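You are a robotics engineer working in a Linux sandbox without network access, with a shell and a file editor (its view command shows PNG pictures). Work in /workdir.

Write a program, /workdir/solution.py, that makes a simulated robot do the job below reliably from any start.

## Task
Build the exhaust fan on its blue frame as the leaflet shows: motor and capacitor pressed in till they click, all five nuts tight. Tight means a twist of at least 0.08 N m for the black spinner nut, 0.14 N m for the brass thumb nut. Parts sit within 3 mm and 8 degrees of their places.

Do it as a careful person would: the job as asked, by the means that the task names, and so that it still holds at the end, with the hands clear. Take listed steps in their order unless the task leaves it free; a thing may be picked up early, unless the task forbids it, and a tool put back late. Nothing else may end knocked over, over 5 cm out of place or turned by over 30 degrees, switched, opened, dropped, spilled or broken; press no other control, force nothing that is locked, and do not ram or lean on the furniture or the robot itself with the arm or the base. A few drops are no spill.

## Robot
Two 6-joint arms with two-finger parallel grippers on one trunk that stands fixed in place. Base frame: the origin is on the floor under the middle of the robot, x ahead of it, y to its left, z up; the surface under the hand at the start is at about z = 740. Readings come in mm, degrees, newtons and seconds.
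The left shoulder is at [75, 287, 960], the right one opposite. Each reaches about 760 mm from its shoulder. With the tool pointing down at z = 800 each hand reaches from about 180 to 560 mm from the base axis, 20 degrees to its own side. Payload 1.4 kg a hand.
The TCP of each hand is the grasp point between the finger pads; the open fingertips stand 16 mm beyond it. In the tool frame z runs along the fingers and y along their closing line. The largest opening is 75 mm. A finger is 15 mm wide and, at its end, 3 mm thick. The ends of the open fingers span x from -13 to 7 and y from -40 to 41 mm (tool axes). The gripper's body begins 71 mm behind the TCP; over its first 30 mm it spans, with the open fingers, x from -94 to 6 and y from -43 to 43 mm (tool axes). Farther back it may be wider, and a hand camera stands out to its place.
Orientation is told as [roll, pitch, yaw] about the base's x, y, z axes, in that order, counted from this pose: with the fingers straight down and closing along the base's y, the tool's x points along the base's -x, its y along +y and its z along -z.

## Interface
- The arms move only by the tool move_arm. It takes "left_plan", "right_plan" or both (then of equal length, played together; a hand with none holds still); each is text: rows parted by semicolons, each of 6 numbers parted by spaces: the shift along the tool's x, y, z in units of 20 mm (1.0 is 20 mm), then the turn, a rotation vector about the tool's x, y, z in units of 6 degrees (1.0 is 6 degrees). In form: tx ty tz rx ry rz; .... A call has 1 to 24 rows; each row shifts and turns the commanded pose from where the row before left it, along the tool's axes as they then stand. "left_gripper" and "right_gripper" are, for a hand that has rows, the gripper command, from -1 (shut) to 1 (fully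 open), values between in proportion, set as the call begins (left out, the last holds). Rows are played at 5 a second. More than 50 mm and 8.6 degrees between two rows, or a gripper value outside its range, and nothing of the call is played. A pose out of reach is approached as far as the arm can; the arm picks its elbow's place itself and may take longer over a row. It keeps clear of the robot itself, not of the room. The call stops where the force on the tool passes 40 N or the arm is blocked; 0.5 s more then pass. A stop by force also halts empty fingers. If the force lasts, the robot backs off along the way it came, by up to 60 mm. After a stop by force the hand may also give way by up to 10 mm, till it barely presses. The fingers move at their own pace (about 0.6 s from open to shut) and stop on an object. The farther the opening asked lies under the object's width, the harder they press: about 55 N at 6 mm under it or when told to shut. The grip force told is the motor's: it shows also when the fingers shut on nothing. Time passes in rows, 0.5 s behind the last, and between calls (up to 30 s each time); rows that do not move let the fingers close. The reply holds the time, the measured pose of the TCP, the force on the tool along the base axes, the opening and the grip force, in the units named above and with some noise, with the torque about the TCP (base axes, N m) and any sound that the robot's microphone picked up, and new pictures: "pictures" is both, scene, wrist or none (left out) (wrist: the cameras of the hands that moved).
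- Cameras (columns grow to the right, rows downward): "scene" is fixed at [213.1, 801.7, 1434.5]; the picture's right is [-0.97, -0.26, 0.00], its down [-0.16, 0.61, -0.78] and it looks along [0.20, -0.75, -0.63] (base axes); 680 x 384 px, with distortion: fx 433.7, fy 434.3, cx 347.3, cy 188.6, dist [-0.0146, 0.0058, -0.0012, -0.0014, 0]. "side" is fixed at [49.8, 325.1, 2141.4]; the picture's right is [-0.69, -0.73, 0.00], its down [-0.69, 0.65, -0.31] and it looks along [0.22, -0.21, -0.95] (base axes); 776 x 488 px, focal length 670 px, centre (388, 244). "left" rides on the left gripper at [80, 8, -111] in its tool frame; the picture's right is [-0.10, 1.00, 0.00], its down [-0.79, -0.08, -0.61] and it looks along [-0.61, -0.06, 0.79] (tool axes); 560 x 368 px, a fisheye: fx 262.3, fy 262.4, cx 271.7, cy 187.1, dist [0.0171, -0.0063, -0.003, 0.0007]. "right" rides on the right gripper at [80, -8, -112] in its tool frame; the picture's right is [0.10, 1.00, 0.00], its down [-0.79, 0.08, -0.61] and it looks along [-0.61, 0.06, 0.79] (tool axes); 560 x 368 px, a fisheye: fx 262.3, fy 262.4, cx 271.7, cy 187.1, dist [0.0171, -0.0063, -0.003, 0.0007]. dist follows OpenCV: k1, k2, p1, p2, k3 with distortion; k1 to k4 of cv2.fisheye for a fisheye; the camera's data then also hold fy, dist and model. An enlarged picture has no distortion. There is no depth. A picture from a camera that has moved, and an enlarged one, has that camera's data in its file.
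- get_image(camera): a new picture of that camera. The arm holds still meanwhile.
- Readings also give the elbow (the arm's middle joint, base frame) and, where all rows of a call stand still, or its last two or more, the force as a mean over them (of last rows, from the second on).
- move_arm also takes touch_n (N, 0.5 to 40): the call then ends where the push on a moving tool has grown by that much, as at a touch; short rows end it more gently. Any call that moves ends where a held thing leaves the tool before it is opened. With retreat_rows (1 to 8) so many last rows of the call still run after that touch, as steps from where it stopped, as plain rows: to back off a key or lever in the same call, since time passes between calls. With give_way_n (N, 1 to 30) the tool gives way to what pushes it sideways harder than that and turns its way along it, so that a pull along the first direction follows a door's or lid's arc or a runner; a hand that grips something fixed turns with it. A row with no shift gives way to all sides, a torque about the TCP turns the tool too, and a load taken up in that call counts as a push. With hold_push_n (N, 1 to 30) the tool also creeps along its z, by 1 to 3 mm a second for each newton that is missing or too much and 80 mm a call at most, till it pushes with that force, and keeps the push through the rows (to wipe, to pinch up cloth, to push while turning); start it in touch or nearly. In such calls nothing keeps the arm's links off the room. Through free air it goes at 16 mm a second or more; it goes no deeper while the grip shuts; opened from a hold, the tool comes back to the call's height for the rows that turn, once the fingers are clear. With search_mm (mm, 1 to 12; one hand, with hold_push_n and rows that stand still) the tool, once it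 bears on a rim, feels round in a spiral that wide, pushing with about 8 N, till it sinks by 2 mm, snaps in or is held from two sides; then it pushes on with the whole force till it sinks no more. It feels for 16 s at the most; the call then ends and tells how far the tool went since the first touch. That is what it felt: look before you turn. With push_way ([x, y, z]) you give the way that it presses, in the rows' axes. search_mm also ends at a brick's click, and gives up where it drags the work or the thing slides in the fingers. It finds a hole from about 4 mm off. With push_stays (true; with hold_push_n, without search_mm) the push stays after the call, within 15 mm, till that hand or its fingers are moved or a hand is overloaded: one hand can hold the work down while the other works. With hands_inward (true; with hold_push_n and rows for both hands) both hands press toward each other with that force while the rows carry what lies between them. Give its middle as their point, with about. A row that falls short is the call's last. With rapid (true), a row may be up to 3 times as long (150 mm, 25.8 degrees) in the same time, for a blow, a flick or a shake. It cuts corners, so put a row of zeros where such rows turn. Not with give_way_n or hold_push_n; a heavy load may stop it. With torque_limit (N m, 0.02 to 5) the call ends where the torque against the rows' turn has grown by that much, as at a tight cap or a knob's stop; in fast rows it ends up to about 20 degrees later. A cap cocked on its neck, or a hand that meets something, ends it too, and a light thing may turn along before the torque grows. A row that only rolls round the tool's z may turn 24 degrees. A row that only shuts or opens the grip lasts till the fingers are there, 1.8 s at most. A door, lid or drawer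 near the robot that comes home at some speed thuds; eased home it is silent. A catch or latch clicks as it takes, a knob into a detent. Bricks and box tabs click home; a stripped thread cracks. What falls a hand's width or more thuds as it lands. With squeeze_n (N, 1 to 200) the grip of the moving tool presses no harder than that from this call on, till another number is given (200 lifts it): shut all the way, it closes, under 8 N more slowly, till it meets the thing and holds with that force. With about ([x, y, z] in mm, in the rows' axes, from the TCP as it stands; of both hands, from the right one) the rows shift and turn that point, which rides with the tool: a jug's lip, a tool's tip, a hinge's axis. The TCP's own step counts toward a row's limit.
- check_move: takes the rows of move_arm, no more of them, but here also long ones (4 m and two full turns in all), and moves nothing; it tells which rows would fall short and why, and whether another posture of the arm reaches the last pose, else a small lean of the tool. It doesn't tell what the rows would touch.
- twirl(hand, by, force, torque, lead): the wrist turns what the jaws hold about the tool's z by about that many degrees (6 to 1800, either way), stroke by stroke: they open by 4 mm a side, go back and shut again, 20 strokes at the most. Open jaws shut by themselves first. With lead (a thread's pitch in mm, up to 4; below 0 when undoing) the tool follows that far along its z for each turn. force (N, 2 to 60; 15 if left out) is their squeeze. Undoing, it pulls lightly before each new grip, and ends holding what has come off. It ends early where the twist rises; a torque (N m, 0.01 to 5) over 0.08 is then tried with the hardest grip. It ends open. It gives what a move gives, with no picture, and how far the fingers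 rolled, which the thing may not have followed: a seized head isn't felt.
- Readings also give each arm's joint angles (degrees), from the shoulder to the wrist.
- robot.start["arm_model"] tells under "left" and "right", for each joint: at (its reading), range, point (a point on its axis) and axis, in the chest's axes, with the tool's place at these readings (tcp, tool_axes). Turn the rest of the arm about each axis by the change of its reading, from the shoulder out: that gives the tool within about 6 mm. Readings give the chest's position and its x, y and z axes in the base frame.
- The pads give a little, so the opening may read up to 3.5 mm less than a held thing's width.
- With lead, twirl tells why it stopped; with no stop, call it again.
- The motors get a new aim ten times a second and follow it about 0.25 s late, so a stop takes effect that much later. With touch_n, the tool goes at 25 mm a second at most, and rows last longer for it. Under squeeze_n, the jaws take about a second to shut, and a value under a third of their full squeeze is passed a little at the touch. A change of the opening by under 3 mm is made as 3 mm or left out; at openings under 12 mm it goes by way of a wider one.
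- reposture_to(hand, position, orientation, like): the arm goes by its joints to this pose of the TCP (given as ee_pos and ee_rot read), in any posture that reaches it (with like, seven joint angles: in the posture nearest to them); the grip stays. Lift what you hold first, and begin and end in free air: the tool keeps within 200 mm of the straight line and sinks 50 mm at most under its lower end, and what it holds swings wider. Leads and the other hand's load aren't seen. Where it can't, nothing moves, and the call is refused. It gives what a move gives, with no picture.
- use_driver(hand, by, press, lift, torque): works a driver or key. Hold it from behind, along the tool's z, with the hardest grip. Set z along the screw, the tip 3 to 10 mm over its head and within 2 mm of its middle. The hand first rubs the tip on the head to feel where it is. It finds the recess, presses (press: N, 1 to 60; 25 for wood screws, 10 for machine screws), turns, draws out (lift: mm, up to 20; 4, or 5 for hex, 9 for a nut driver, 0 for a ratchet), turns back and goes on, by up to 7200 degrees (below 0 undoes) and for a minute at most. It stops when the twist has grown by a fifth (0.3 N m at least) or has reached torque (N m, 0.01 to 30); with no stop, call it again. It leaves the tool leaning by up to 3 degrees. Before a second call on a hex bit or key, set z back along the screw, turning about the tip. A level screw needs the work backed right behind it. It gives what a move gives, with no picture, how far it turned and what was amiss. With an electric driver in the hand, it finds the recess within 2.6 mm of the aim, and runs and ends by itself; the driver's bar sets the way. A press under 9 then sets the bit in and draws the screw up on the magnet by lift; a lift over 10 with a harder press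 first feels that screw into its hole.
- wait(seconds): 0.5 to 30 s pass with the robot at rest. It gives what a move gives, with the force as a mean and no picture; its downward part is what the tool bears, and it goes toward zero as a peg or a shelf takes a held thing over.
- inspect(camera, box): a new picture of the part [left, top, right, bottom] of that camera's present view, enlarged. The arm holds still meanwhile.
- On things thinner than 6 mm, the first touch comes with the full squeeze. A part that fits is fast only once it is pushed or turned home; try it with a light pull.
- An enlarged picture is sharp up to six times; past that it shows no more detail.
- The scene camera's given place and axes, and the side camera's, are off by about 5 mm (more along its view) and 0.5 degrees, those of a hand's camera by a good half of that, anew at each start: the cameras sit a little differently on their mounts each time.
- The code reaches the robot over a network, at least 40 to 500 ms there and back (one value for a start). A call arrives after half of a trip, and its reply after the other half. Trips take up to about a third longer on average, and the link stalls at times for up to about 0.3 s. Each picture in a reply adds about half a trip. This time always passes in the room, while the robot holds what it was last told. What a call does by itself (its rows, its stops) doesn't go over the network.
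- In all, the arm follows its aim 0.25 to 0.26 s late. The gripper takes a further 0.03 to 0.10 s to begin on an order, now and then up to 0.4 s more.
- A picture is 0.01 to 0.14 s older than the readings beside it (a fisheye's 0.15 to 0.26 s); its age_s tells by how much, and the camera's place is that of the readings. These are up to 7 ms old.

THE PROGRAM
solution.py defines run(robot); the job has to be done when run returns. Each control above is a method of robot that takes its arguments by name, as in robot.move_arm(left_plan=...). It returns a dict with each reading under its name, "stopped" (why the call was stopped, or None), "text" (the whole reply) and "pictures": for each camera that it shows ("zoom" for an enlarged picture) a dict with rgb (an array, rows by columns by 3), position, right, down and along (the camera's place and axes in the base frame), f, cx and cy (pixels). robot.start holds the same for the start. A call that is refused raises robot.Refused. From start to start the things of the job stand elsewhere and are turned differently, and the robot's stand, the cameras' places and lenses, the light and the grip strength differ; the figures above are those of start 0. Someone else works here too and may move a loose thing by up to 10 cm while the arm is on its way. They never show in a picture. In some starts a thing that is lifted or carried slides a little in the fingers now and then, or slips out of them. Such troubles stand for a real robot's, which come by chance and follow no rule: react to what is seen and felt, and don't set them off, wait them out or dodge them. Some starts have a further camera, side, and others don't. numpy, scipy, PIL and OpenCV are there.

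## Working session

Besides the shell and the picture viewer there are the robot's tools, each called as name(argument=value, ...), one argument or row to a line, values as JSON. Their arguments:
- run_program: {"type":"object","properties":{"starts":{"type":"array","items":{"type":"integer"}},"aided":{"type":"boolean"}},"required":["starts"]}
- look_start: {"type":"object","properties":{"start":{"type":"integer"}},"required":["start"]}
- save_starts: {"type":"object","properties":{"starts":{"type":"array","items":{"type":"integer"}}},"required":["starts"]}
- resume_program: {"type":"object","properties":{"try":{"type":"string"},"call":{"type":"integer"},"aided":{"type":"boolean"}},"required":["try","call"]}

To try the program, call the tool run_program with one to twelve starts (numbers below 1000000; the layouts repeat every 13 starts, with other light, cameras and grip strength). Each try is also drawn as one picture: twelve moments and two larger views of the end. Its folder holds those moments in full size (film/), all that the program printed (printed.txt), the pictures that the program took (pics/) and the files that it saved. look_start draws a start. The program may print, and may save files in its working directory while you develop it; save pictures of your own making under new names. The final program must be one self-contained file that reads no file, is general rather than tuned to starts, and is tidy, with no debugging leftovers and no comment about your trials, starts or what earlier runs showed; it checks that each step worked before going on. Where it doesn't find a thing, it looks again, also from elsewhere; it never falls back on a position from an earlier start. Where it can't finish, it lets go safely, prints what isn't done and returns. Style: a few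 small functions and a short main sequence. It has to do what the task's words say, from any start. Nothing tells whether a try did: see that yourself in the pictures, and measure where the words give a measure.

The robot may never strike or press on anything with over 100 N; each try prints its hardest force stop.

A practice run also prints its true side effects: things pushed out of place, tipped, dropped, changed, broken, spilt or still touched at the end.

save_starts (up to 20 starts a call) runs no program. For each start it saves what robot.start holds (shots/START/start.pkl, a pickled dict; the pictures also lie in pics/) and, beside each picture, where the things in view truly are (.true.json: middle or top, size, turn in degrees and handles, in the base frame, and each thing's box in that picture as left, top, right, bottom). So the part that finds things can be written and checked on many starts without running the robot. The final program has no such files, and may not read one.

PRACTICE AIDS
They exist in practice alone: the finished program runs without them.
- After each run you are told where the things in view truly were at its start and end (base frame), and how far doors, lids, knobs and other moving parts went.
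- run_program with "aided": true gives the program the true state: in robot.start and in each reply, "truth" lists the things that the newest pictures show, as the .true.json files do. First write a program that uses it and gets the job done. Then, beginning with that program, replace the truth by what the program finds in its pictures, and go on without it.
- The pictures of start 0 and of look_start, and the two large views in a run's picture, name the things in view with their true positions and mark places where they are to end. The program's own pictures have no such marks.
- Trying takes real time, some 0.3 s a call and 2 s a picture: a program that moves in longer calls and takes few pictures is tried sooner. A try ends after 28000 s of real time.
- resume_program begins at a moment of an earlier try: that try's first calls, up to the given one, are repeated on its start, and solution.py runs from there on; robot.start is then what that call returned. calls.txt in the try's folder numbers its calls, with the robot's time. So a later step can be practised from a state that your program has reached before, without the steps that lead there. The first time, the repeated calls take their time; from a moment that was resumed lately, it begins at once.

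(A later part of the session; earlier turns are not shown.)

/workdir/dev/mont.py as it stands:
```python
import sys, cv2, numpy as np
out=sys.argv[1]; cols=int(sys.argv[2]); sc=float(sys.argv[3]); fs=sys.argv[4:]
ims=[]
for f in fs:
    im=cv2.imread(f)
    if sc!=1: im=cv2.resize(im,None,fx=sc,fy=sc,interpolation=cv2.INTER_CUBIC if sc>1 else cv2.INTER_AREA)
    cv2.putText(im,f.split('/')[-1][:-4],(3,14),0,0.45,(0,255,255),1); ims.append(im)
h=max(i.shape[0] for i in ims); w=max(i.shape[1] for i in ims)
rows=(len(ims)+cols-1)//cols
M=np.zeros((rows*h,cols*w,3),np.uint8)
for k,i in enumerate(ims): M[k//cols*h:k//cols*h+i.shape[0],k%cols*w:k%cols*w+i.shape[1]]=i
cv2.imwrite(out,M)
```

run_program(
  starts=[633387,860781],
)

```text
start 633387: the program ran to its end; ended at 2119 s after 1051 calls; force stops 0; side effects: none; picture: runs/051_start633387/film.png
truly, at the start (base frame, mm): blue exhaust fan frame middle [456.0, 104.0, 791.0], turned -89.0 degrees; yellow shaft collar middle [309.0, 26.0, 746.0], turned 176.0 degrees; small red rotor middle [286.0, 117.0, 755.0], turned -6.0 degrees; cream duct ring middle [307.0, 321.0, 756.0], turned -90.0 degrees; small black guard middle [508.0, 404.0, 759.0], turned -166.0 degrees; long spacer middle [351.0, -54.0, 786.0], turned 92.0 degrees; long spacer middle [352.0, -104.0, 786.0], turned 92.0 degrees; long spacer middle [354.0, -154.0, 786.0], turned 92.0 degrees; long spacer middle [356.0, -204.0, 786.0], turned 92.0 degrees; small grey motor middle [540.0, 236.0, 762.0], turned -67.0 degrees; small round capacitor middle [556.0, -179.0, 750.0], turned -55.0 degrees; black spinner nut middle [472.0, -207.0, 749.0], turned -49.0 degrees; brass thumb nut middle [434.0, -47.0, 747.0],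 turned -143.0 degrees; brass thumb nut middle [584.0, 146.0, 747.0], turned 83.0 degrees; brass thumb nut middle [482.0, -99.0, 747.0], turned -166.0 degrees; brass thumb nut middle [631.0, -108.0, 747.0], turned -42.0 degrees
truly, at the end (base frame, mm): blue exhaust fan frame middle [312.0, 74.0, 791.0], turned 0.0 degrees; yellow shaft collar middle [296.0, -280.0, 746.0], turned 19.0 degrees; small red rotor middle [450.0, 259.0, 755.0], turned 89.0 degrees; cream duct ring middle [307.0, 321.0, 756.0], turned -90.0 degrees; small black guard middle [508.0, 404.0, 759.0], turned -166.0 degrees; long spacer middle [351.0, -54.0, 786.0], turned 92.0 degrees; long spacer middle [352.0, -104.0, 786.0], turned 92.0 degrees; long spacer middle [354.0, -154.0, 786.0], turned 92.0 degrees; long spacer middle [356.0, -204.0, 786.0], turned 92.0 degrees; small grey motor middle [540.0, 236.0, 762.0], turned -67.0 degrees; small round capacitor middle [556.0, -179.0, 750.0], turned -55.0 degrees; black spinner nut middle [472.0, -207.0, 749.0], turned -49.0 degrees; brass thumb nut middle [434.0, -47.0, 747.0], turned -143.0 degrees; brass thumb nut middle [584.0, 146.0, 747.0], turned 83.0 degrees; brass thumb nut middle [482.0, -99.0, 747.0], turned -166.0 degrees; brass thumb nut middle [631.0, -108.0, 747.0], turned -42.0 degrees
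Stopped, because the fingers missed the motor. Not done: motor, capacitor, collar, rotor, spinner nut, spacer, spacer, spacer, spacer, duct, guard, thumb nut, thumb nut, thumb nut, thumb nut.
['#362 the fingers missed the motor', '#455 the fingers missed the motor', '#584 the fingers missed the motor', '#713 the motor could not be brought into reach', '#830 the fingers missed the motor', '#938 the fingers missed the motor', '#1046 the fingers missed the motor']

start 860781: the program ran to its end; ended at 1881 s after 935 calls; force stops 0; side effects: none; picture: runs/051_start860781/film.png
truly, at the start (base frame, mm): blue exhaust fan frame middle [528.0, 42.0, 791.0], turned -86.0 degrees; yellow shaft collar middle [305.0, -217.0, 754.0], turned 20.0 degrees; small red rotor middle [330.0, 35.0, 755.0], turned 18.0 degrees; cream duct ring middle [374.0, 242.0, 756.0], turned -103.0 degrees; small black guard middle [580.0, 295.0, 759.0], turned 19.0 degrees; long spacer middle [418.0, -135.0, 786.0], turned 90.0 degrees; long spacer middle [418.0, -185.0, 786.0], turned 90.0 degrees; long spacer middle [418.0, -235.0, 786.0], turned 90.0 degrees; long spacer middle [418.0, -285.0, 786.0], turned 90.0 degrees; small grey motor middle [522.0, -166.0, 762.0], turned 152.0 degrees; small round capacitor middle [295.0, -69.0, 750.0], turned 4.0 degrees; black spinner nut middle [547.0, -278.0, 749.0], turned -174.0 degrees; brass thumb nut middle [346.0, -237.0, 755.0], turned 76.0 degrees; brass thumb nut middle [597.0, -76.0, 747.0], turned -142.0 degrees; brass thumb nut middle [722.0, -220.0, 747.0], turned 177.0 degrees; brass thumb nut middle [321.0, -365.0, 747.0], turned 51.0 degrees
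truly, at the end (base frame, mm): blue exhaust fan frame middle [357.0, -2.0, 791.0], turned 171.0 degrees; yellow shaft collar middle [357.0, -2.0, 791.0], turned 106.0 degrees; small red rotor middle [356.0, -1.0, 812.0], turned 52.0 degrees; cream duct ring middle [374.0, 242.0, 756.0], turned -103.0 degrees; small black guard middle [580.0, 295.0, 759.0], turned 19.0 degrees; long spacer middle [525.0, -219.0, 746.0], turned 100.0 degrees; long spacer middle [433.0, 53.0, 784.0], turned 133.0 degrees; long spacer middle [417.0, -235.0, 786.0], turned 90.0 degrees; long spacer middle [418.0, -285.0, 786.0], turned 90.0 degrees; small grey motor middle [358.0, 3.0, 792.0], turned 172.0 degrees; small round capacitor middle [305.0, 6.0, 766.0], turned -73.0 degrees; black spinner nut middle [357.0, -2.0, 836.0], turned -142.0 degrees; brass thumb nut middle [346.0, -237.0, 755.0], turned 77.0 degrees; brass thumb nut middle [597.0, -76.0, 747.0], turned -142.0 degrees; brass thumb nut middle [722.0, -220.0, 747.0], turned 177.0 degrees; brass thumb nut middle [321.0, -365.0, 747.0], turned 51.0 degrees
Stopped, because dev stop. Not done: spacer, spacer, spacer, spacer, duct, guard, thumb nut, thumb nut, thumb nut, thumb nut.
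['#132 the rotor is not where it was', '#534 the right arm was stopped on its way: stopped in r', '#793 the spacer has swung in the fingers', '#807 the spacer did not stay where it was put']
```

```bash
cd /workdir; grep -n -v "credence" runs/051_start633387/dev.txt | sed -n '/JOB 4/,$p' | cut -c1-210 | head -70
```

```text
151: 432.6 #260 JOB 4 finding the parts again
152: 442.0 #265   examine duct mark 1.00 [305.8 320.5 739.7|t0.5 b-57 y-0.6] 
154: 442.0 #266   examine rotor mark 0.89 [449.4 256.8 738.9|t0.2 b-80 y0.0] 
156: 442.0 #267   examine motor mark 0.68 [545.9 242.0 762.5|t90.1 b23 y-66.9] 
158: 442.0 #267   examine spacer mark 0.23 [511.1 252.4 740.0|t0.0 b107 y-0.0] 
159: 442.0 #268   examine spacer mark 0.40 [436.8 293.7 746.3|t89.8 b60 y-16.1] 
160: 442.0 #268   examine capacitor mark 0.25 [451.8 308.9 750.2|t90.3 b74 y-79.6] 
161: 442.0 #268   examine spinner nut mark 0.34 [448.6 321.6 758.1|t180.0 b-1 y180.0] 
162: 442.0 #269   examine spacer mark 0.67 [453.3 356.3 747.1|t90.0 b75 y-16.8] 
164: 459.9 #273   examine spacer mark 0.44 [643.2 341.7 746.5|t90.5 b-88 y39.5] 
166: 459.9 #273   examine capacitor mark 0.31 [637.0 322.4 750.2|t89.9 b9 y-31.3] 
167: 459.9 #274   examine spacer mark 0.21 [571.8 227.6 746.9|t89.8 b-179 y134.8] 
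168: 459.9 #274   examine capacitor mark 0.16 [524.7 230.8 750.3|t90.1 b23 y-164.3] 
169: 459.9 #274   examine spinner nut mark 0.20 [523.4 225.1 752.8|t89.9 b-63 y-98.5] 
170: 459.9 #275   examine thumb nut mark 1.00 [583.4 142.4 740.6|t0.1 b-135 y0.0] 
172: 459.9 #275   examine collar mark 0.30 [581.0 140.2 748.7|t90.0 b90 y-8.8] 
173: 459.9 #276   examine thumb nut mark 0.94 [434.1 -49.5 738.5|t0.1 b-113 y-0.0] 
175: 459.9 #276   examine collar mark 0.43 [432.2 -52.0 740.1|t0.1 b53 y-0.0] 
177: 473.4 #280   examine spacer mark 0.38 [638.6 323.1 747.2|t89.9 b16 y-15.9] 
178: 473.4 #281   examine spacer mark 0.46 [739.8 -83.3 746.6|t90.9 b157 y-15.6] 
180: 473.4 #282   examine spacer mark 0.36 [546.4 -202.3 747.1|t90.1 b51 y-165.5] 
181: 473.4 #282   examine capacitor mark 0.58 [573.3 -170.7 750.8|t90.3 b-145 y23.7] 
183: 473.4 #282   examine spinner nut mark 0.14 [543.0 -172.6 752.9|t89.9 b-63 y-92.3] 
184: 473.4 #283   examine spacer mark 0.13 [450.3 -131.9 739.8|t0.0 b-33 y-0.0] 
185: 473.4 #283   examine capacitor mark 0.30 [465.3 -180.7 780.5|t179.8 b-90 y-180.0] 
186: 473.4 #283   examine spinner nut mark 0.93 [471.7 -206.8 740.9|t0.1 b140 y-0.0] 
188: 473.4 #284   examine spacer mark 0.26 [562.6 254.3 746.9|t90.0 b-156 y-91.5] 
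189: 473.4 #284   examine capacitor mark 0.18 [520.0 223.8 750.2|t90.0 b22 y177.3] 
190: 473.4 #285   examine spacer mark 0.28 [529.5 294.1 740.0|t0.0 b-123 y-0.0] 
191: 473.4 #285   examine capacitor mark 0.24 [588.6 349.0 750.5|t90.0 b145 y-57.0] 
192: 473.4 #286   examine spacer mark 0.73 [350.8 -57.6 746.7|t0.4 b-107 y0.0] 
194: 473.4 #286   examine capacitor mark 0.24 [338.3 -118.5 757.5|t89.5 b-112 y-157.9] 
195: 473.4 #287   examine spacer mark 0.78 [352.6 -106.4 747.3|t0.6 b-102 y0.0] 
197: 473.4 #287   examine capacitor mark 0.16 [337.9 -185.2 758.2|t90.0 b-85 y74.3] 
198: 473.4 #288   examine thumb nut mark 0.90 [481.4 -100.5 740.4|t0.2 b166 y-0.0] 
200: 473.4 #288   examine collar mark 0.35 [481.5 -98.7 748.4|t90.1 b-88 y89.7] 
201: 473.4 #289   examine thumb nut mark 0.88 [628.2 -107.7 741.5|t0.4 b157 y-0.0] 
203: 473.4 #289   examine collar mark 0.31 [631.9 -115.0 739.5|t0.1 b-154 y-0.0] 
204: 499.3 #293   examine spacer mark 0.47 [494.7 228.8 747.0|t90.0 b25 y167.7] 
206: 510.3 #298   examine spacer mark 0.25 [598.9 -171.9 746.9|t89.9 b-162 y173.7] 
207: 510.3 #298   examine capacitor mark 0.67 [528.3 -197.6 750.2|t90.7 b35 y-156.9] 
209: 510.3 #299   examine spacer mark 0.71 [348.1 -211.4 747.0|t0.8 b43 y-0.2] 
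211: 510.3 #300   examine spacer mark 0.61 [346.8 -161.1 747.0|t0.2 b52 y-0.0] 
213: 510.3 #301   examine collar mark 0.29 [471.0 -104.8 740.1|t0.0 b-140 y-0.0] 
214: 520.9 #305   examine collar mark 0.94 [280.1 -284.8 741.9|t0.4 b0 y-0.0] 
216: 542.8 #319   examine guard mark 0.83 [507.9 403.7 738.9|t0.4 b-73 y13.9] 
218: 552.8 #323 PARTS lacking [] 
219:      frame [311.3 71.4 740.0|t0.0 b0 y-0.2] 
220:      thumb nut [583.8 142.2 740.0|t0.1 b-135 y0.0] 
221:      duct [305.7 320.4 740.6|t0.5 b-57 y-0.6] 
222:      collar [280.3 -284.6 740.1|t0.4 b0 y-0.0] 
223:      thumb nut [434.0 -47.7 740.0|t0.1 b-113 y-0.0] 
224:      spinner nut [471.9 -207.9 740.0|t0.1 b140 y-0.0] 
225:      thumb nut [481.5 -100.8 740.0|t0.2 b166 y-0.0] 
226:      spacer [352.8 -105.6 748.1|t0.6 b-102 y0.0] 
227:      rotor [448.6 256.9 740.2|t0.2 b-80 y0.0] 
228:      thumb nut [629.4 -109.0 740.0|t0.4 b157 y-0.0] 
229:      spacer [351.0 -56.6 748.0|t0.4 b-107 y0.0] 
230:      guard [506.4 403.5 740.6|t0.4 b-73 y13.9] 
231:      spacer [347.9 -211.2 748.1|t0.8 b43 y-0.2] 
232:      spacer [346.5 -161.2 748.0|t0.2 b52 y-0.0] 
233:      motor [543.4 242.2 764.9|t90.1 b23 y-66.9] 
234:      capacitor [560.7 -174.5 750.0|t89.3 b-145 y-156.9] 
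235:      board [301.3 -138.1 740.0|t0.0 b0 y2.0]
236: 552.8 #323 DONE finding the parts again []
237: 552.8 #323 CHECKPOINT j5
238: 552.8 #323 JOB 5 motor
239: 552.8 #323 PLAN motor left via [543.4 242.2 764.9|t90.1 b23 y-66.9] -> [482.0 162.0 765.0|t90.1 b-90 y179.9] w 7.9 lean 15 -> 15 j [ -2.  65.  51.  49.   4. -26.] [-23.  55.  71.  52. -15.  66.]
240: 570.3 #330   examine motor mark 0.57 [549.2 236.3 763.9|t89.9 b23 y113.0] moved [ 5.9 -5.9 -1.  96.1 40.9  0.1]
241: 570.3 #330 PLAN motor left via [549.2 236.3 763.9|t89.9 b23 y113.0] -> [482.0 90.0 767.0|t89.9 b-90 y-0.2] w 7.9 lean 25 -> 25 j [ -6.  61.  61.  36.  13. -27.] [-29.  54.  74.  40. -21.  58.]
```

```bash
cd /workdir && grep -E "TROUBLE|STOPPED|PLAN|JOB|LOWER" runs/051_start860781/dev.txt | cut -c1-260; cat dev/log.py; cat dev/lib.py
```

```text
   0.0 #0 JOB 0 finding the frame
  75.4 #42 JOB 1 finding the parts
 254.7 #128 JOB 2 bringing the frame near
 254.7 #128 PLAN rotor right final [333.5 44.9 740.4|t0.4 b-84 y0.0] -> [620.0 -218.0 740.0|t0.0 b0 y-120.0] w 23.7 lean 30 -> 30 j [ 44.  38. 103.  22.  27. -47.] [  9.  61.  62.  34. -12.  30.]
 265.8 #132 TROUBLE the rotor is not where it was ['bring_frame', 'clear_site', 'put_aside', 'fetch', 'pick']
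 395.6 #190 PLAN rotor right final [361.0 105.6 740.2|t0.2 b-69 y0.0] -> [620.0 -218.0 740.0|t0.0 b0 y-130.0] w 23.7 lean 30 -> 30 j [ 47.  53.  76.  39.  29. -55.] [  9.  61.  62.  34. -12.  30.]
 448.9 #223 PLAN capacitor right final [300.0 -48.0 750.0|t89.7 b-85 y-10.6] -> [304.4 161.9 749.9|t89.7 b-85 y-10.6] w 20.3 lean 35 -> 35 j [ 31.  24. 137.   4.  32. -54.] [ 54.  46.  97.  11.  23. -31.]
 499.8 #254 PLAN frame left final [535.4 47.6 739.5|t0.1 b-130 y-85.2] -> [360.0 0.0 740.0|t0.0 b0 y180.0] w 59.2 lean 20 -> 20 j [-27.  62.  60.  39.  -1.  -6.] [-42.  44.  94.  39. -22.  74.]
 559.2 #287 JOB 3 measuring the frame
 637.8 #328 JOB 4 finding the parts again
 798.3 #401 JOB 5 motor
 798.3 #401 PLAN motor left via [515.1 -205.5 765.1|t90.5 b63 y152.6] -> [524.0 124.0 740.0|t0.0 b0 y80.0] w 7.9 lean 54 -> 45 j [-37.  73.  53.  15. -41.  76.] [ -2.  69.  57.  63. -47. -82.]
 877.1 #434 PLAN motor left final [524.8 124.3 738.1|t0.5 b45 y80.0] -> [364.2 1.6 745.0|t0.0 b0 y-179.4] w 7.9 lean 15 -> 15 j [-20.  55.  64.  50. -13.  36.] [-44.  41.  88.  51.  12. -88.]
 944.6 #463   LOWER MISS rel [-3.  -2.2 12.8] [-0.2  0.2  0.4] F [-3.9  2.7  7.1] strain [ 3.1  0.3 -5.6] w 7.3 
 956.9 #469   LOWER MISS rel [ 0.3  0.6 13. ] [-0.5  0.2  0. ] F [ 3.5 -4.5  8. ] strain [ 3.3  0.7 -5.1] w 7.3 
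 970.4 #476   LOWER in rel [ 0.6 -1.   1.5] [-0.6  0.5  0.2] F [ 0.   0.3 -0.3] strain [ 3.3 -0.6 -3.2] w 7.3 
 982.2 #486 JOB 6 capacitor
 982.2 #486 PLAN capacitor right via [310.5 172.4 750.8|t91.0 b-87 y158.2] -> [516.0 -160.0 751.2|t91.0 b-90 y155.6] w 20.3 lean 11 -> 11 j [ 58.  66.  51.  57.  10. -28.] [ 13.  57.  69.  57.  14. -72.]
1041.6 #518 PLAN capacitor right via [518.8 -159.5 749.5|t89.6 b-89 y-164.8] -> [516.0 -180.0 740.0|t0.0 b0 y90.0] w 20.3 lean 45 -> 45 j [  0.  58.  74.  52.  47. -86.] [-7. 63. 76. 50. 47. 86.]
1077.0 #534 STOPPED move_arm stopped in row 12 (right hand): the held thing left the tool; the commanded pose is now the measured one
1077.0 #534 TROUBLE the right arm was stopped on its way: stopped in row 12 (right hand): the held thing left the tool; the commanded pose is now the measured one ['persevere', 'install', 'put_in', 'fetch', 'set_down', 'travel']
1229.1 #610 PLAN capacitor right final [513.7 -173.4 740.0|t0.3 b120 y-0.0] -> [310.7 -0.2 744.7|t0.2 b16 y60.4] w 20.3 lean 5 -> 5 j [11. 55. 68. 58. -3. 76.] [45. 40. 96. 44. -1. 50.]
1274.8 #637   LOWER in rel [-1.5  0.3  4.3] [0.2 0.3 0.1] F [-2.3 -3.5 13. ] strain [ 1.6  3.7 -5.3] w 18.5 
1284.3 #645 JOB 7 collar
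1284.3 #645 PLAN collar right final [317.7 -211.2 748.0|t0.1 b113 y0.0] -> [363.1 3.5 784.2|t0.1 b-27 y100.7] w 17.7 lean 5 -> 5 j [ 13.  23. 131.  25.  -1.  48.] [ 45.  47.  79.  52.   5. -21.]
1328.6 #670   LOWER in rel [ 0.8  0.5 -0.9] [-0.1  0.1  0.1] F [4.2 4.3 6.4] strain [ 1.   2.5 -2.6] w 15.7 
1334.5 #675 JOB 8 rotor
1334.5 #675 PLAN rotor right final [620.6 -220.6 740.2|t0.3 b77 y0.0] -> [364.2 2.3 796.3|t0.2 b-63 y170.6] w 23.7 lean 15 -> 15 j [  15.   70.   45.   62.  -11. -111.] [31. 39. 91. 53. 18. 95.]
1386.5 #704   LOWER in rel [ 2.3 -2.3 -0.1] [-0.3 -0.2  0.5] F [-3.7 -3.5  5.1] strain [ 1.   3.1 -2.6] w 22.4 
1392.5 #709 JOB 9 spinner nut
1392.5 #709 PLAN spinner nut right final [557.0 -273.5 740.0|t0.3 b123 y0.0] -> [363.0 4.6 826.3|t0.2 b-63 y40.9] w 25.8 lean 0 -> 0 j [  6.  62.  61.  60.   2. -89.] [ 49.  39.  84.  60.   3. -87.]
1444.5 #737   LOWER in rel [ 0.4 -1.6  4.7] [-0.1 -0.2 -0.2] F [4.3 5.1 5.6] strain [ 0.2  2.8 -2.5] w 23.8 
1554.6 #764 STOPPED move_arm stopped in row 9 (right hand): the torque grew by the amount asked; the commanded pose is now the measured one
1566.4 #771 JOB 10 spacer
1566.4 #771 PLAN spacer right final [428.3 -126.9 748.1|t0.6 b-84 y-0.0] -> [440.2 58.4 744.8|t0.2 b-9 y-117.5] w 14.0 lean 16 -> 15 j [ 11.  36. 100.  47.  18.  96.] [  50.   55.   66.   57.  -11. -108.]
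1611.7 #793 TROUBLE the spacer has swung in the fingers ['run', 'persevere', 'persevere', 'install', 'put_in', 'insert', 'sight_work']
1641.2 #807 TROUBLE the spacer did not stay where it was put ['persevere', 'persevere', 'take_stock', 'free_hand', 'set_down']
1818.5 #903 PLAN spacer right final [429.3 -181.5 748.1|t0.5 b109 y0.1] -> [439.8 60.2 745.5|t0.2 b170 y42.6] w 14.0 lean 16 -> 15 j [ 29.  34. 104.  46. -13. -86.] [  51.   55.   66.   57.  -12. -107.]
1865.9 #928   LOWER in rel [ 1.2 -1.   0.9] [ 0.3 -0.5 -0.2] F [ 0.  -0.9  2.1] strain [ 2.4  0.3 -1.4] w 12.9 
import sys,pickle,numpy as np
np.set_printoptions(precision=1,suppress=True,linewidth=200)
run,a,b=sys.argv[1],int(sys.argv[2]),int(sys.argv[3]); off=int(sys.argv[4]) if len(sys.argv)>4 else 0
L=pickle.load(open(f'runs/{run}/log.pkl','rb'))
for i,(n,k,r,p) in enumerate(L,1+off):
    if a<=i<=b:
        s='left' if 'left_plan' in k or k.get('camera')=='left' or k.get('hand')=='left' else 'right'
        o={x:y for x,y in k.items() if not x.endswith('plan')}
        if n=='move_arm':
            rows=np.array([[float(v) for v in q.split()] for q in k[s+'_plan'].split(';')]); o['n']=len(rows); o['sum']=(rows.sum(0)*[20,20,20,6,6,6]).round(1).tolist()
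        if s+'_ee_pos' in r: print(i,r['clock'],n[:5],s[0],o,r[s+'_ee_pos'],r[s+'_ee_rot'],'F',r[s+'_ft_force'],'T',r[s+'_wrist_torque'],'w',r[s+'_width'],r['stopped'] or '')
        else: print(i,n,o,[(q['position'],q.get('age_s')) for q in p.values()])
        ex=[l for l in r['text'].split('\n') if l and not l.startswith(('left_','right_','chest','clock','truth')) and 'it has an f' not in l and 'joints allow' not in l]
        if ex: print('     ',' | '.join(ex)[:500])
"""Loads src/*.py into this namespace (dev only) and adds drawing helpers."""
import glob as _g, pickle, os, sys, time
for _f in sorted(_g.glob('/workdir/src/*.py')): exec(compile(open(_f).read(), _f, 'exec'))
np.set_printoptions(precision=2, suppress=True, linewidth=200)
def overlay(view, items, sc=1, gamma=0.7):
    im = (255*(view.rgb[..., ::-1]/255.)**gamma).astype(np.uint8)
    im = cv2.resize(im, None, fx=sc, fy=sc, interpolation=cv2.INTER_CUBIC)
    for k, (shape, place) in enumerate(items):
        e = view.edges_of(shape, place)
        if len(e):
            for u in view.pixels(carry(place, e[:, :3])):
                cv2.circle(im, tuple((((u+.5)*sc-.5)*16).astype(int)), 12, [(0,255,0),(255,0,255),(0,255,255),(255,255,0)][k%4], -1, cv2.LINE_AA, 4)
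    return im
def sheet(ims, cols=3, out='/workdir/v/m.png', size=None):
    if size: ims = [cv2.resize(i, None, fx=size/max(i.shape[:2]), fy=size/max(i.shape[:2]), interpolation=cv2.INTER_AREA) for i in ims]
    H = max(i.shape[0] for i in ims); W = max(i.shape[1] for i in ims)
    ims = [cv2.copyMakeBorder(i, 0, H-i.shape[0], 0, W-i.shape[1], 0) for i in ims]
    ims += [ims[0]*0]*(-len(ims) % cols)
    cv2.imwrite(out, np.vstack([np.hstack(ims[i:i+cols]) for i in range(0, len(ims), cols)]))
def label(im, s, y=14):
    cv2.putText(im, str(s), (3, y), 0, .5, (0, 0, 0), 3); cv2.putText(im, str(s), (3, y), 0, .5, (0, 255, 255), 1); return im
def load_ck(path):
    src=open('/workdir/dev/hooks.py').read(); g=globals()
    a=src.index('def restore'); b=src.index('def embedded')
    g['ALL_KINDS']={k.name:k for k in LOOSE_KINDS+[FRAME,BOARD]}; g['DEV']={}
    exec(src[a:b],g); a=src.index('def pp'); exec(src[a:src.index('def checkpoint')],g)
    return g['restore'](None,pickle.load(open(path,'rb')))
def load_view(path):
    d=pickle.load(open(path,'rb')); S={k.name:k.shape for k in LOOSE_KINDS+[FRAME,BOARD]}; S.update({'palm':PALM,'f1':FINGERS[1],'f-1':FINGERS[-1]})
    pic=dict(rgb=cv2.imdecode(d['png'],1),f=d['f'][0],fy=d['f'][1],cx=d['c'][0],cy=d['c'][1])
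    if d['fisheye'] is not None: pic.update(model='fisheye',dist=d['fisheye'])
    if 'kind' in d: d['kind']={k.name:k for k in LOOSE_KINDS+[FRAME,BOARD]}[d['kind']]
    return View(pic,d['camera'],[(S[n],p) for n,p in d['blockers'] if n]),d
def view_at(run, call, ck, offset=0):
    """The view that a call of a run gave, and its bench (hands as at that call)."""
    import json
    L=pickle.load(open('/workdir/runs/%s/log.pkl'%run,'rb')); b=load_ck('/workdir/runs/%s/%s'%(run,ck))
    n,k,r,p=L[call-1-offset]; meta=list(p.values())[0]; h=b.hands[int(k['camera']=='right')]
    h.reply=[q[2] for q in L[:call-offset] if h.side+'_ee_pos' in q[2]][-1]; h.angles=joints_for(h.side,h.reading)
    for f in _g.glob('/workdir/runs/%s/pics/*.json'%run):
        if 'true' in f: continue
        d=json.load(open(f))
        if np.allclose(d['position'],meta['position'],atol=0.06) and np.allclose(d['along'],meta['along'],atol=2e-4) and abs(d['f']-meta['f'])<0.1:
            return h.view(dict(meta,rgb=cv2.imread(f[:-4]+'png')[...,::-1])),b,h
```

```bash
cd /workdir && ls runs/051_start633387/ | grep -i -E "motor|_ex" | tr '\n' ' ' | cut -c1-1500; echo; grep "examine motor" runs/051_start633387/dev.txt | cut -c1-130 | awk '{print $2,$6,$7,$8,$9,$10,$11}' | head -40; R=runs/051_start633387; python3 dev/mont.py v/m.png 3 0.75 $(ls $R/o*_motor.jpg | head -3)
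```

```text
o0049_motor.jpg o0267_motor.jpg o0330_motor.jpg o0337_motor.jpg o0342_motor.jpg o0346_motor.jpg o0349_motor.jpg o0354_motor.jpg o0377_motor.jpg o0440_motor.jpg o0443_motor.jpg o0449_motor.jpg o0469_motor.jpg o0531_motor.jpg o0535_motor.jpg o0541_motor.jpg o0545_motor.jpg o0549_motor.jpg o0555_motor.jpg o0559_motor.jpg o0563_motor.jpg o0567_motor.jpg o0571_motor.jpg o0576_motor.jpg o0598_motor.jpg o0661_motor.jpg o0666_motor.jpg o0672_motor.jpg o0676_motor.jpg o0682_motor.jpg o0686_motor.jpg o0690_motor.jpg o0696_motor.jpg o0701_motor.jpg o0707_motor.jpg o0713_motor.jpg o0725_motor.jpg o0785_motor.jpg o0789_motor.jpg o0795_motor.jpg o0802_motor.jpg o0806_motor.jpg o0810_motor.jpg o0815_motor.jpg o0819_motor.jpg o0825_motor.jpg o0845_motor.jpg o0891_motor.jpg o0896_motor.jpg o0902_motor.jpg o0906_motor.jpg o0912_motor.jpg o0917_motor.jpg o0921_motor.jpg o0925_motor.jpg o0931_motor.jpg o0953_motor.jpg o1015_motor.jpg o1019_motor.jpg o1024_motor.jpg o1028_motor.jpg o1032_motor.jpg o1038_motor.jpg v0049_ex.pkl v0050_ex.pkl v0051_ex.pkl v0053_ex.pkl v0057_ex.pkl v0058_ex.pkl v0064_ex.pkl v0065_ex.pkl v0066_ex.pkl v0067_ex.pkl v0068_ex.pkl v0069_ex.pkl v0070_ex.pkl v0076_ex.pkl v0077_ex.pkl v0082_ex.pkl v0267_ex.pkl v0268_ex.pkl v0273_ex.pkl v0274_ex.pkl v0275_ex.pkl v0276_ex.pkl v0280_ex.pkl v0281_ex.pkl v0282_ex.pkl v0283_ex.pkl v0284_ex.pkl v0285_ex.pkl v0286_ex.pkl v0287_ex.pkl v0288_ex.pkl v0289_ex.pkl v0293_ex.pkl v0298_ex.pkl v0300_ex.pkl v0301_ex.pkl v0330_ex.pkl v0337_ex.pk

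#49 0.66 [545.8 242.6 762.4|t90.0 b23 y-66.8]
#267 0.68 [545.9 242.0 762.5|t90.1 b23 y-66.9]
#330 0.57 [549.2 236.3 763.9|t89.9 b23 y113.0]
#337 0.51 [550.1 236.5 764.3|t89.7 b23 y112.9]
#337 0.51 [550.1 236.5 764.3|t89.7 b23 y112.9]
#337 0.23 [547.4 236.2 770.3|t90.3 b23 y113.1]
#342 0.47 [550.2 236.1 764.6|t89.8 b23 y114.9]
#342 0.47 [550.2 236.1 764.6|t89.8 b23 y114.9]
#342 0.47 [550.2 236.1 764.6|t89.8 b23 y114.8]
#346 0.53 [549.4 236.6 763.3|t89.8 b23 y113.2]
#346 0.53 [549.4 236.6 763.3|t89.8 b23 y113.2]
#346 0.26 [551.6 236.9 768.5|t88.7 b22 y110.7]
#349 0.57 [549.1 235.9 763.5|t89.9 b23 y113.2]
#354 0.52 [549.9 235.9 763.7|t89.7 b23 y112.9]
#354 0.52 [549.9 235.9 763.7|t89.7 b23 y112.9]
#354 0.21 [545.2 236.3 772.0|t90.3 b25 y115.0]
#377 0.65 [545.8 238.3 763.2|t90.1 b23 y-67.3]
#440 0.57 [549.1 237.0 763.3|t90.0 b23 y113.3]
#443 0.52 [549.4 238.2 763.4|t89.9 b23 y113.3]
#443 0.52 [549.4 238.2 763.4|t89.9 b23 y113.3]
#443 0.23 [549.0 237.4 769.9|t90.3 b23 y113.3]
#449 0.56 [549.8 236.1 764.6|t89.8 b23 y113.1]
#469 0.65 [545.3 238.4 762.6|t90.2 b23 y-67.3]
#531 0.56 [549.0 236.4 763.6|t90.0 b23 y113.2]
#535 0.52 [549.3 236.5 763.3|t89.9 b23 y113.1]
#535 0.52 [549.3 236.5 763.3|t89.9 b23 y113.1]
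#535 0.22 [550.5 236.6 768.9|t90.3 b22 y112.7]
#541 0.49 [550.0 236.2 764.2|t89.9 b23 y114.3]
#541 0.48 [550.0 236.2 764.2|t89.9 b23 y114.6]
#541 0.49 [550.0 236.2 764.2|t89.9 b23 y114.5]
#545 0.52 [550.3 236.5 763.5|t89.7 b23 y112.9]
#545 0.52 [550.3 236.5 763.5|t89.7 b23 y112.9]
#545 0.53 [550.3 236.5 763.6|t89.7 b23 y112.9]
#549 0.54 [549.3 236.6 763.4|t89.9 b23 y113.1]
#549 0.54 [549.3 236.6 763.4|t89.9 b23 y113.1]
#549 0.21 [552.0 237.1 771.4|t89.2 b20 y109.1]
#555 0.46 [550.5 236.1 764.8|t89.7 b23 y115.8]
#555 0.46 [550.5 236.1 764.8|t89.7 b23 y115.7]
#555 0.49 [550.5 236.1 764.7|t89.7 b23 y115.1]
#559 0.51 [549.4 236.4 763.7|t89.8 b23 y113.0]
```

View /workdir/v/m.png

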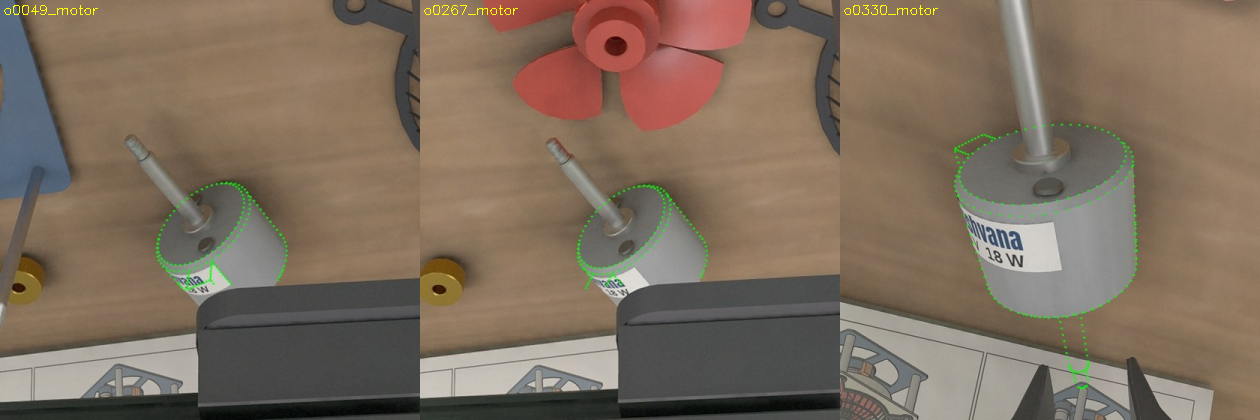

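```bash
cd /workdir && python3 - <<'E'
import json,glob,numpy as np
for f in sorted(glob.glob('runs/050_start860781/pics/*_zoom.json'),key=lambda f:int(f.split('/')[-1].split('_')[0])):
    d=json.load(open(f)); p=np.array(d['position']); a=np.array(d['along'])
    n=int(f.split('/')[-1].split('_')[0])
    # centre ray
    r=a+np.array(d['right'])*(280-d['cx'])/d['f']+np.array(d['down'])*(280-d['cy'])/d['f']
    g=p+r*(747-p[2])/r[2]
    if g[0]>660 and -300<g[1]<-150: print(n,p.round(),g.round(),round(d['f']))
E
```

```text
111 [ 439. -305. 1008.] [ 705. -219.  747.] 1722
326 [ 436. -306. 1008.] [ 705. -220.  747.] 1720
1133 [ 580. -255.  808.] [ 695. -228.  747.] 1188
1139 [ 583. -252.  786.] [ 696. -225.  747.] 1694
1181 [ 436. -304. 1007.] [ 748. -247.  747.] 1779
1211 [ 464. -227. 1030.] [ 752. -233.  747.] 1516
1247 [ 436. -305. 1007.] [ 746. -246.  747.] 1776
1283 [ 437. -303. 1007.] [ 746. -246.  747.] 1779
1313 [ 464. -226. 1028.] [ 752. -234.  747.] 1518
1349 [ 437. -303. 1007.] [ 745. -246.  747.] 1776
1384 [ 436. -304. 1007.] [ 748. -247.  747.] 1779
1414 [ 465. -226. 1027.] [ 751. -234.  747.] 1520
1453 [ 436. -304. 1006.] [ 745. -246.  747.] 1776
1483 [ 464. -226. 1028.] [ 753. -233.  747.] 1520
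```

```bash
cd /workdir && P=runs/050_start860781/pics; ls $P/*.png | sed 's/.*\///;s/.png//' | sort -n | awk -F_ '$1>=1128 && $1<=1165' | tr '\n' ' '; python3 dev/mont.py v/m.png 4 0.55 $(ls $P/*.png | sed 's/.*\///' | sort -n | awk -F_ '($1>=1133 && $1<=1160) || $1==1181 || $1==326' | head -8 | sed "s#^#$P/#"); python3 - <<'E'
import json
for n in (1133,1139):
    print(json.load(open('/workdir/runs/050_start860781/pics/%d_zoom.json'%n)))
E
```

```text
1133_zoom 1139_zoom 1153_zoom 1154_zoom 1158_left 1161_left 1164_left {'position': [580.1, -255.4, 807.9], 'right': [-0.211, 0.9774, -0.0031], 'down': [0.076, 0.0195, 0.997], 'along': [0.9745, 0.2101, -0.0784], 'f': 1188.5, 'cx': 257.0, 'cy': 780.2, 'age_s': 0.215}
{'position': [582.8, -252.1, 786.5], 'right': [-0.1993, 0.98, 0.001], 'down': [0.0754, 0.0145, 0.997], 'along': [0.977, 0.1988, -0.0768], 'f': 1694.3, 'cx': 229.0, 'cy': 715.7, 'age_s': 0.22}
```

View /workdir/v/m.png

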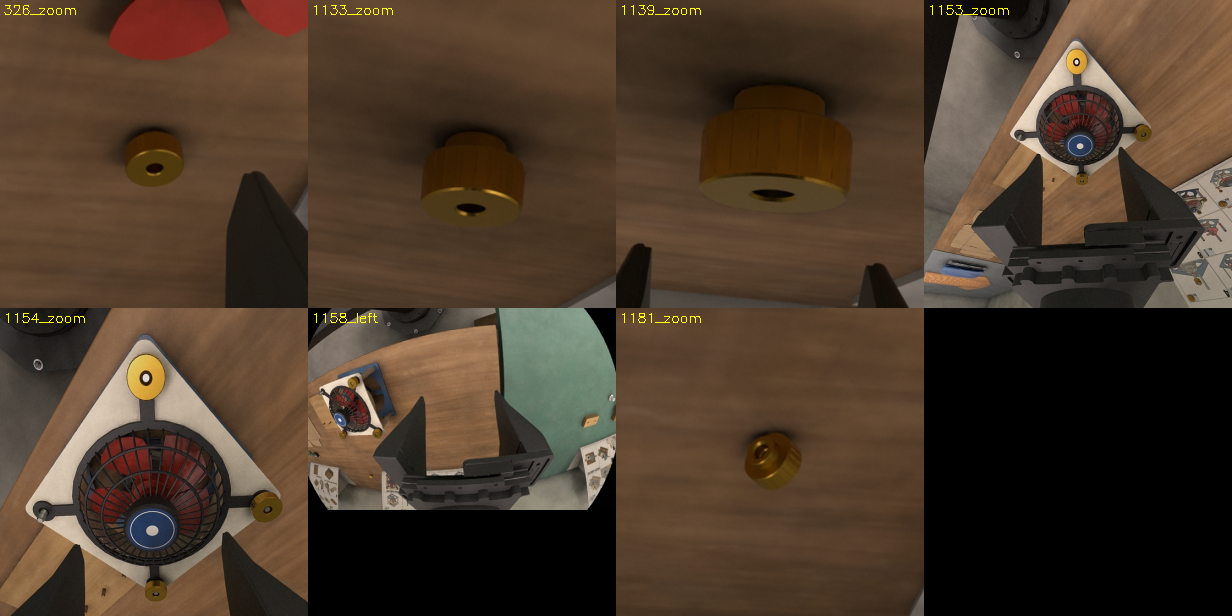

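```bash
cd /workdir && python3 - <<'E'
import glob
R='runs/050_start860781/'
pics=sorted({int(f.split('/')[-1].split('_')[0]) for f in glob.glob(R+'pics/*.png')}-{0})
calls=[l.split() for l in open(R+'calls.txt') if l[0].isdigit()]
pc=[i for i,c in enumerate(calls) if c[3] in('inspect','get_image')]
print(len(pics),len(pc))
i=pc[pics.index(1133)]
for c in calls[i-6:i+24]: print(' '.join(c),end='; ')
E
echo; grep -h "PLAN thumb" runs/04[679]_*/dev.txt | awk '{x=substr($8,2)+0; if (x>640) print}' | cut -c1-200 | head -30
```

```text
354 354
1058 2217.7 s inspect; 1059 2225.7 s move_arm; 1060 2228.0 s move_arm; 1061 2229.4 s move_arm; 1062 2230.6 s move_arm; 1063 2232.1 s wait; 1064 2232.6 s inspect; 1065 2234.3 s move_arm; 1066 2235.4 s move_arm; 1067 2236.7 s move_arm; 1068 2237.9 s move_arm; 1069 2239.3 s wait; 1070 2239.7 s inspect; 1071 2242.0 s move_arm; 1072 2243.2 s move_arm; 1073 2244.2 s move_arm; 1074 2245.3 s move_arm; 1075 2246.8 s move_arm; 1076 2247.9 s move_arm; 1077 2250.5 s move_arm; 1078 2252.0 s wait; 1079 2253.4 s wait; 1080 2254.7 s move_arm; 1081 2260.5 s move_arm; 1082 2265.8 s move_arm; 1083 2267.4 s wait; 1084 2267.8 s inspect; 1085 2268.6 s inspect; 1086 2272.2 s move_arm; 1087 2273.6 s wait; 
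1819.5 #1019 PLAN thumb nut right via [655.9 -147.7 740.0|t0.1 b44 y0.0] -> [546.0 -240.0 740.0|t0.0 b0 y0.0] w 22.5 lean 40 -> 40 j [ 13.  64.  62.  13.  13. -12.] [  3.  41. 108.  -8.  19. -19.]
2095.9 #1207 PLAN thumb nut right via [733.5 -212.2 740.1|t0.6 b157 y-0.0] -> [300.0 254.0 740.0|t0.0 b0 y50.0] w 22.5 lean 51 -> 50 j [ 5. 74. 50.  9.  5.  1.] [ 66.  56.  87. -10.  -4.   9.]
1510.7 #919 PLAN thumb nut right via [655.3 -148.8 740.0|t0.1 b88 y0.0] -> [546.0 -240.0 740.0|t0.0 b0 y0.0] w 22.5 lean 35 -> 35 j [15. 67. 54. 22. -1.  6.] [  7.  41. 106.  -4.   4.  -1.]
```

```bash
cd /workdir && cat > dev/t50.py <<'E'
import re,glob,numpy as np
rows=[]
for f in sorted(glob.glob('/workdir/runs/04[679]_*/dev.txt')+glob.glob('/workdir/runs/05[1-9]_*/dev.txt')):
    plan=None;pk=None
    for l in open(f):
        if ' PLAN ' in l:
            m=re.search(r'PLAN (.*?) (left|right) (via|final) \[(\S+) (\S+) \S+\|t(\S+) .*lean (\d+) ->',l); plan=m.groups(); pk=None
        elif ' picked ' in l:
            w=float(re.search(r'width (\S+)',l).group(1)); a,b=[np.array(x.split(),float) for x in re.findall(r'(?:held|nominal) \[(.*?)\]',l)]; pk=(w,a,b,l.split()[1])
        elif 'load share' in l and pk:
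            h=np.array(re.search(r'held \[(.*?)\]',l).group(1).split(),float); t=np.array(re.findall(r'\[(.*?)\]',l)[1].split(),float)
            rows.append((plan,f.split('/')[-2],pk,h,float(re.search(r'share (\S+)',l).group(1)))); pk=None
        elif 'TROUBLE' in l and ('slipped' in l or 'missed' in l or 'left the tool' in l or 'swung' in l) and '633387' not in f: print(f.split('/')[-2],plan,l.split()[1],l[l.index('TROUBLE')+8:][:45], re.findall(r"'(\w+)'",l)[-2:])
np.set_printoptions(precision=1,suppress=True)
for name in ('thumb nut','spinner nut','collar'):
    for lo,hi in ((0,10),(10,25),(25,40),(40,60)):
        d=np.array([r[3]-r[2][2] for r in rows if r[0][0]==name and lo<=int(r[0][6])<hi and float(r[0][5])<10 and r[4]>.35])
        if len(d): print(name,lo,hi,len(d),'mean',d.mean(0),'sd',d.std(0),'max',abs(d).max(0))
for r in rows:
    if r[0][0]=='thumb nut' and int(r[0][6])>=35: print(r[1],r[0],r[2][0],r[2][3],r[3]-r[2][2],r[4])
E
python3 dev/t50.py
```

```text
046_start5003 ('collar', 'left', 'final', '249.5', '-35.4', '0.5', '0') #662 the collar has swung in the fingers ['run', ' ['insert', 'sight_work']
047_start1301 ('duct', 'left', 'final', '304.6', '319.8', '0.5', '1') #731 the left arm was stopped on its way: stopped  ['insert', 'travel']
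047_start5219 ('motor', 'right', 'final', '378.9', '-334.6', '0.4', '0') #401 the motor has swung in the fingers ['run', 'p ['insert', 'sight_work']
047_start9357 ('guard', 'left', 'final', '503.6', '385.5', '0.2', '0') #829 the left arm was stopped on its way: stopped  ['insert', 'travel']
049_start564217 ('motor', 'right', 'via', '545.6', '-146.3', '90.2', '16') #302 the right arm was stopped on its way: stopped ['set_down', 'travel']
049_start564217 ('thumb nut', 'right', 'final', '299.2', '103.9', '0.3', '0') #1177 the thumb nut has slipped out of the fingers  ['pick', 'check_load']
049_start884200 ('spinner nut', 'left', 'final', '470.4', '9.8', '0.2', '0') #711 the spinner nut has slipped out of the finger ['screw_down', 'check_load']
049_start89356 ('rotor', 'right', 'final', '466.3', '-322.9', '0.2', '0') #486 the rotor has slipped out of the fingers ['pe ['pick', 'check_load']
049_start89356 ('spacer', 'right', 'final', '363.0', '-194.1', '0.4', '10') #681 the spacer has swung in the fingers ['run', ' ['insert', 'sight_work']
049_start90361 ('motor', 'right', 'via', '671.9', '-257.8', '89.6', '50') #289 the right arm was stopped on its way: stopped ['set_down', 'travel']
049_start97636 ('frame', 'left', 'final', '559.8', '60.0', '0.0', '25') #172 the fingers missed the frame ['persevere', 'p ['pick', 'grasp']
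051_start860781 ('capacitor', 'right', 'via', '518.8', '-159.5', '89.6', '45') #534 the right arm was stopped on its way: stopped ['set_down', 'travel']
051_start860781 ('spacer', 'right', 'final', '428.3', '-126.9', '0.6', '16') #793 the spacer has swung in the fingers ['run', ' ['insert', 'sight_work']
thumb nut 0 10 108 mean [0.  0.1 0.3] sd [0.9 0.1 1.4] max [2.7 0.4 4.7]
thumb nut 10 25 11 mean [0.4 0.  0.2] sd [1.2 0.1 1.2] max [2.6 0.2 2.2]
thumb nut 25 40 19 mean [ 0.6  0.1 -0. ] sd [1.7 0.2 0.8] max [4.5 0.5 2.2]
thumb nut 40 60 10 mean [0.4 0.1 0.3] sd [1.2 0.2 1.2] max [3.  0.4 2.1]
spinner nut 0 10 29 mean [-0.2  0.   0.7] sd [0.7 0.1 1. ] max [1.9 0.3 2.2]
spinner nut 10 25 3 mean [-0.   0.1  1.2] sd [0.3 0.1 0.5] max [0.4 0.2 1.7]
spinner nut 25 40 2 mean [ 1.8 -0.   1.1] sd [0.3 0.2 0.8] max [2.1 0.2 2. ]
spinner nut 40 60 2 mean [ 1.3 -0.1  2.2] sd [0.1 0.1 0.5] max [1.3 0.1 2.7]
collar 0 10 27 mean [-0.8  0.   2.1] sd [2.2 0.4 4.2] max [11.5  1.8 22.9]
collar 10 25 5 mean [-0.3  0.1  1. ] sd [0.5 0.1 0.7] max [0.8 0.2 1.7]
046_start1001 ('thumb nut', 'right', 'via', '488.2', '-203.8', '0.1', '45') 21.2 #1002 [-0.1 -0.   1.6] 0.67
046_start2004 ('thumb nut', 'left', 'via', '478.3', '134.1', '0.1', '35') 21.5 #942 [ 1.1 -0.   0.2] 0.51
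046_start2004 ('thumb nut', 'right', 'via', '655.9', '-147.7', '0.1', '40') 21.6 #1033 [ 1.1 -0.1 -0.2] 0.48
046_start5003 ('thumb nut', 'left', 'via', '596.0', '-36.0', '0.2', '40') 21.6 #1250 [-0.7  0.4  0.5] 0.53
047_start10555 ('thumb nut', 'right', 'via', '360.1', '-228.4', '0.1', '35') 21.8 #964 [ 3.2 -0.1 -0.1] 0.48
047_start10555 ('thumb nut', 'right', 'via', '733.5', '-212.2', '0.6', '51') 21.8 #1224 [0.8 0.1 2.1] 0.73
047_start1301 ('thumb nut', 'left', 'via', '481.4', '-103.4', '0.2', '35') 21.4 #930 [ 0.7  0.5 -0.1] 0.52
047_start1301 ('thumb nut', 'right', 'via', '630.2', '-112.2', '0.6', '35') 21.4 #1116 [2.4 0.1 1.1] 0.45
047_start2746 ('thumb nut', 'left', 'via', '455.3', '-124.4', '0.1', '35') 21.6 #948 [ 1.1 -0.1 -0.3] 0.57
047_start5219 ('thumb nut', 'right', 'via', '616.6', '-136.3', '0.1', '45') 21.4 #1079 [-0.1  0.3 -0.8] 0.51
049_start126958 ('thumb nut', 'right', 'via', '483.0', '-209.4', '0.2', '45') 21.4 #1011 [-1.6 -0.1 -1.1] 0.78
049_start564217 ('thumb nut', 'left', 'via', '299.8', '233.1', '89.6', '40') 21.3 #1137 [ 1.7  0.5 -1.3] 0.74
049_start564217 ('thumb nut', 'left', 'via', '318.7', '87.4', '0.2', '45') 21.4 #1230 [ 3.   0.1 -0.1] 0.39
049_start599717 ('thumb nut', 'left', 'via', '476.4', '-98.2', '0.1', '35') 21.4 #904 [2.2 0.1 1.1] 0.66
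049_start599717 ('thumb nut', 'right', 'via', '625.0', '-118.7', '0.9', '46') 21.4 #1099 [0.2 0.1 2.1] 0.6
049_start717134 ('thumb nut', 'right', 'via', '655.3', '-148.8', '0.1', '35') 21.8 #941 [-2.  -0.2 -2.2] 0.61
049_start89356 ('thumb nut', 'right', 'via', '440.9', '-71.9', '0.2', '45') 21.4 #917 [ 0.1  0.1 -0.3] 0.76
049_start90361 ('thumb nut', 'right', 'via', '593.7', '-37.1', '0.1', '35') 21.1 #1029 [1.9 0.1 0.1] 0.62
049_start90361 ('thumb nut', 'left', 'via', '248.3', '-303.7', '0.2', '45') 21.6 #1191 [ 1.5  0.1 -0.8] 0.72
049_start97636 ('thumb nut', 'right', 'via', '626.8', '-123.5', '0.3', '35') 21.6 #969 [ 2.5 -0.  -0.3] 0.64
```

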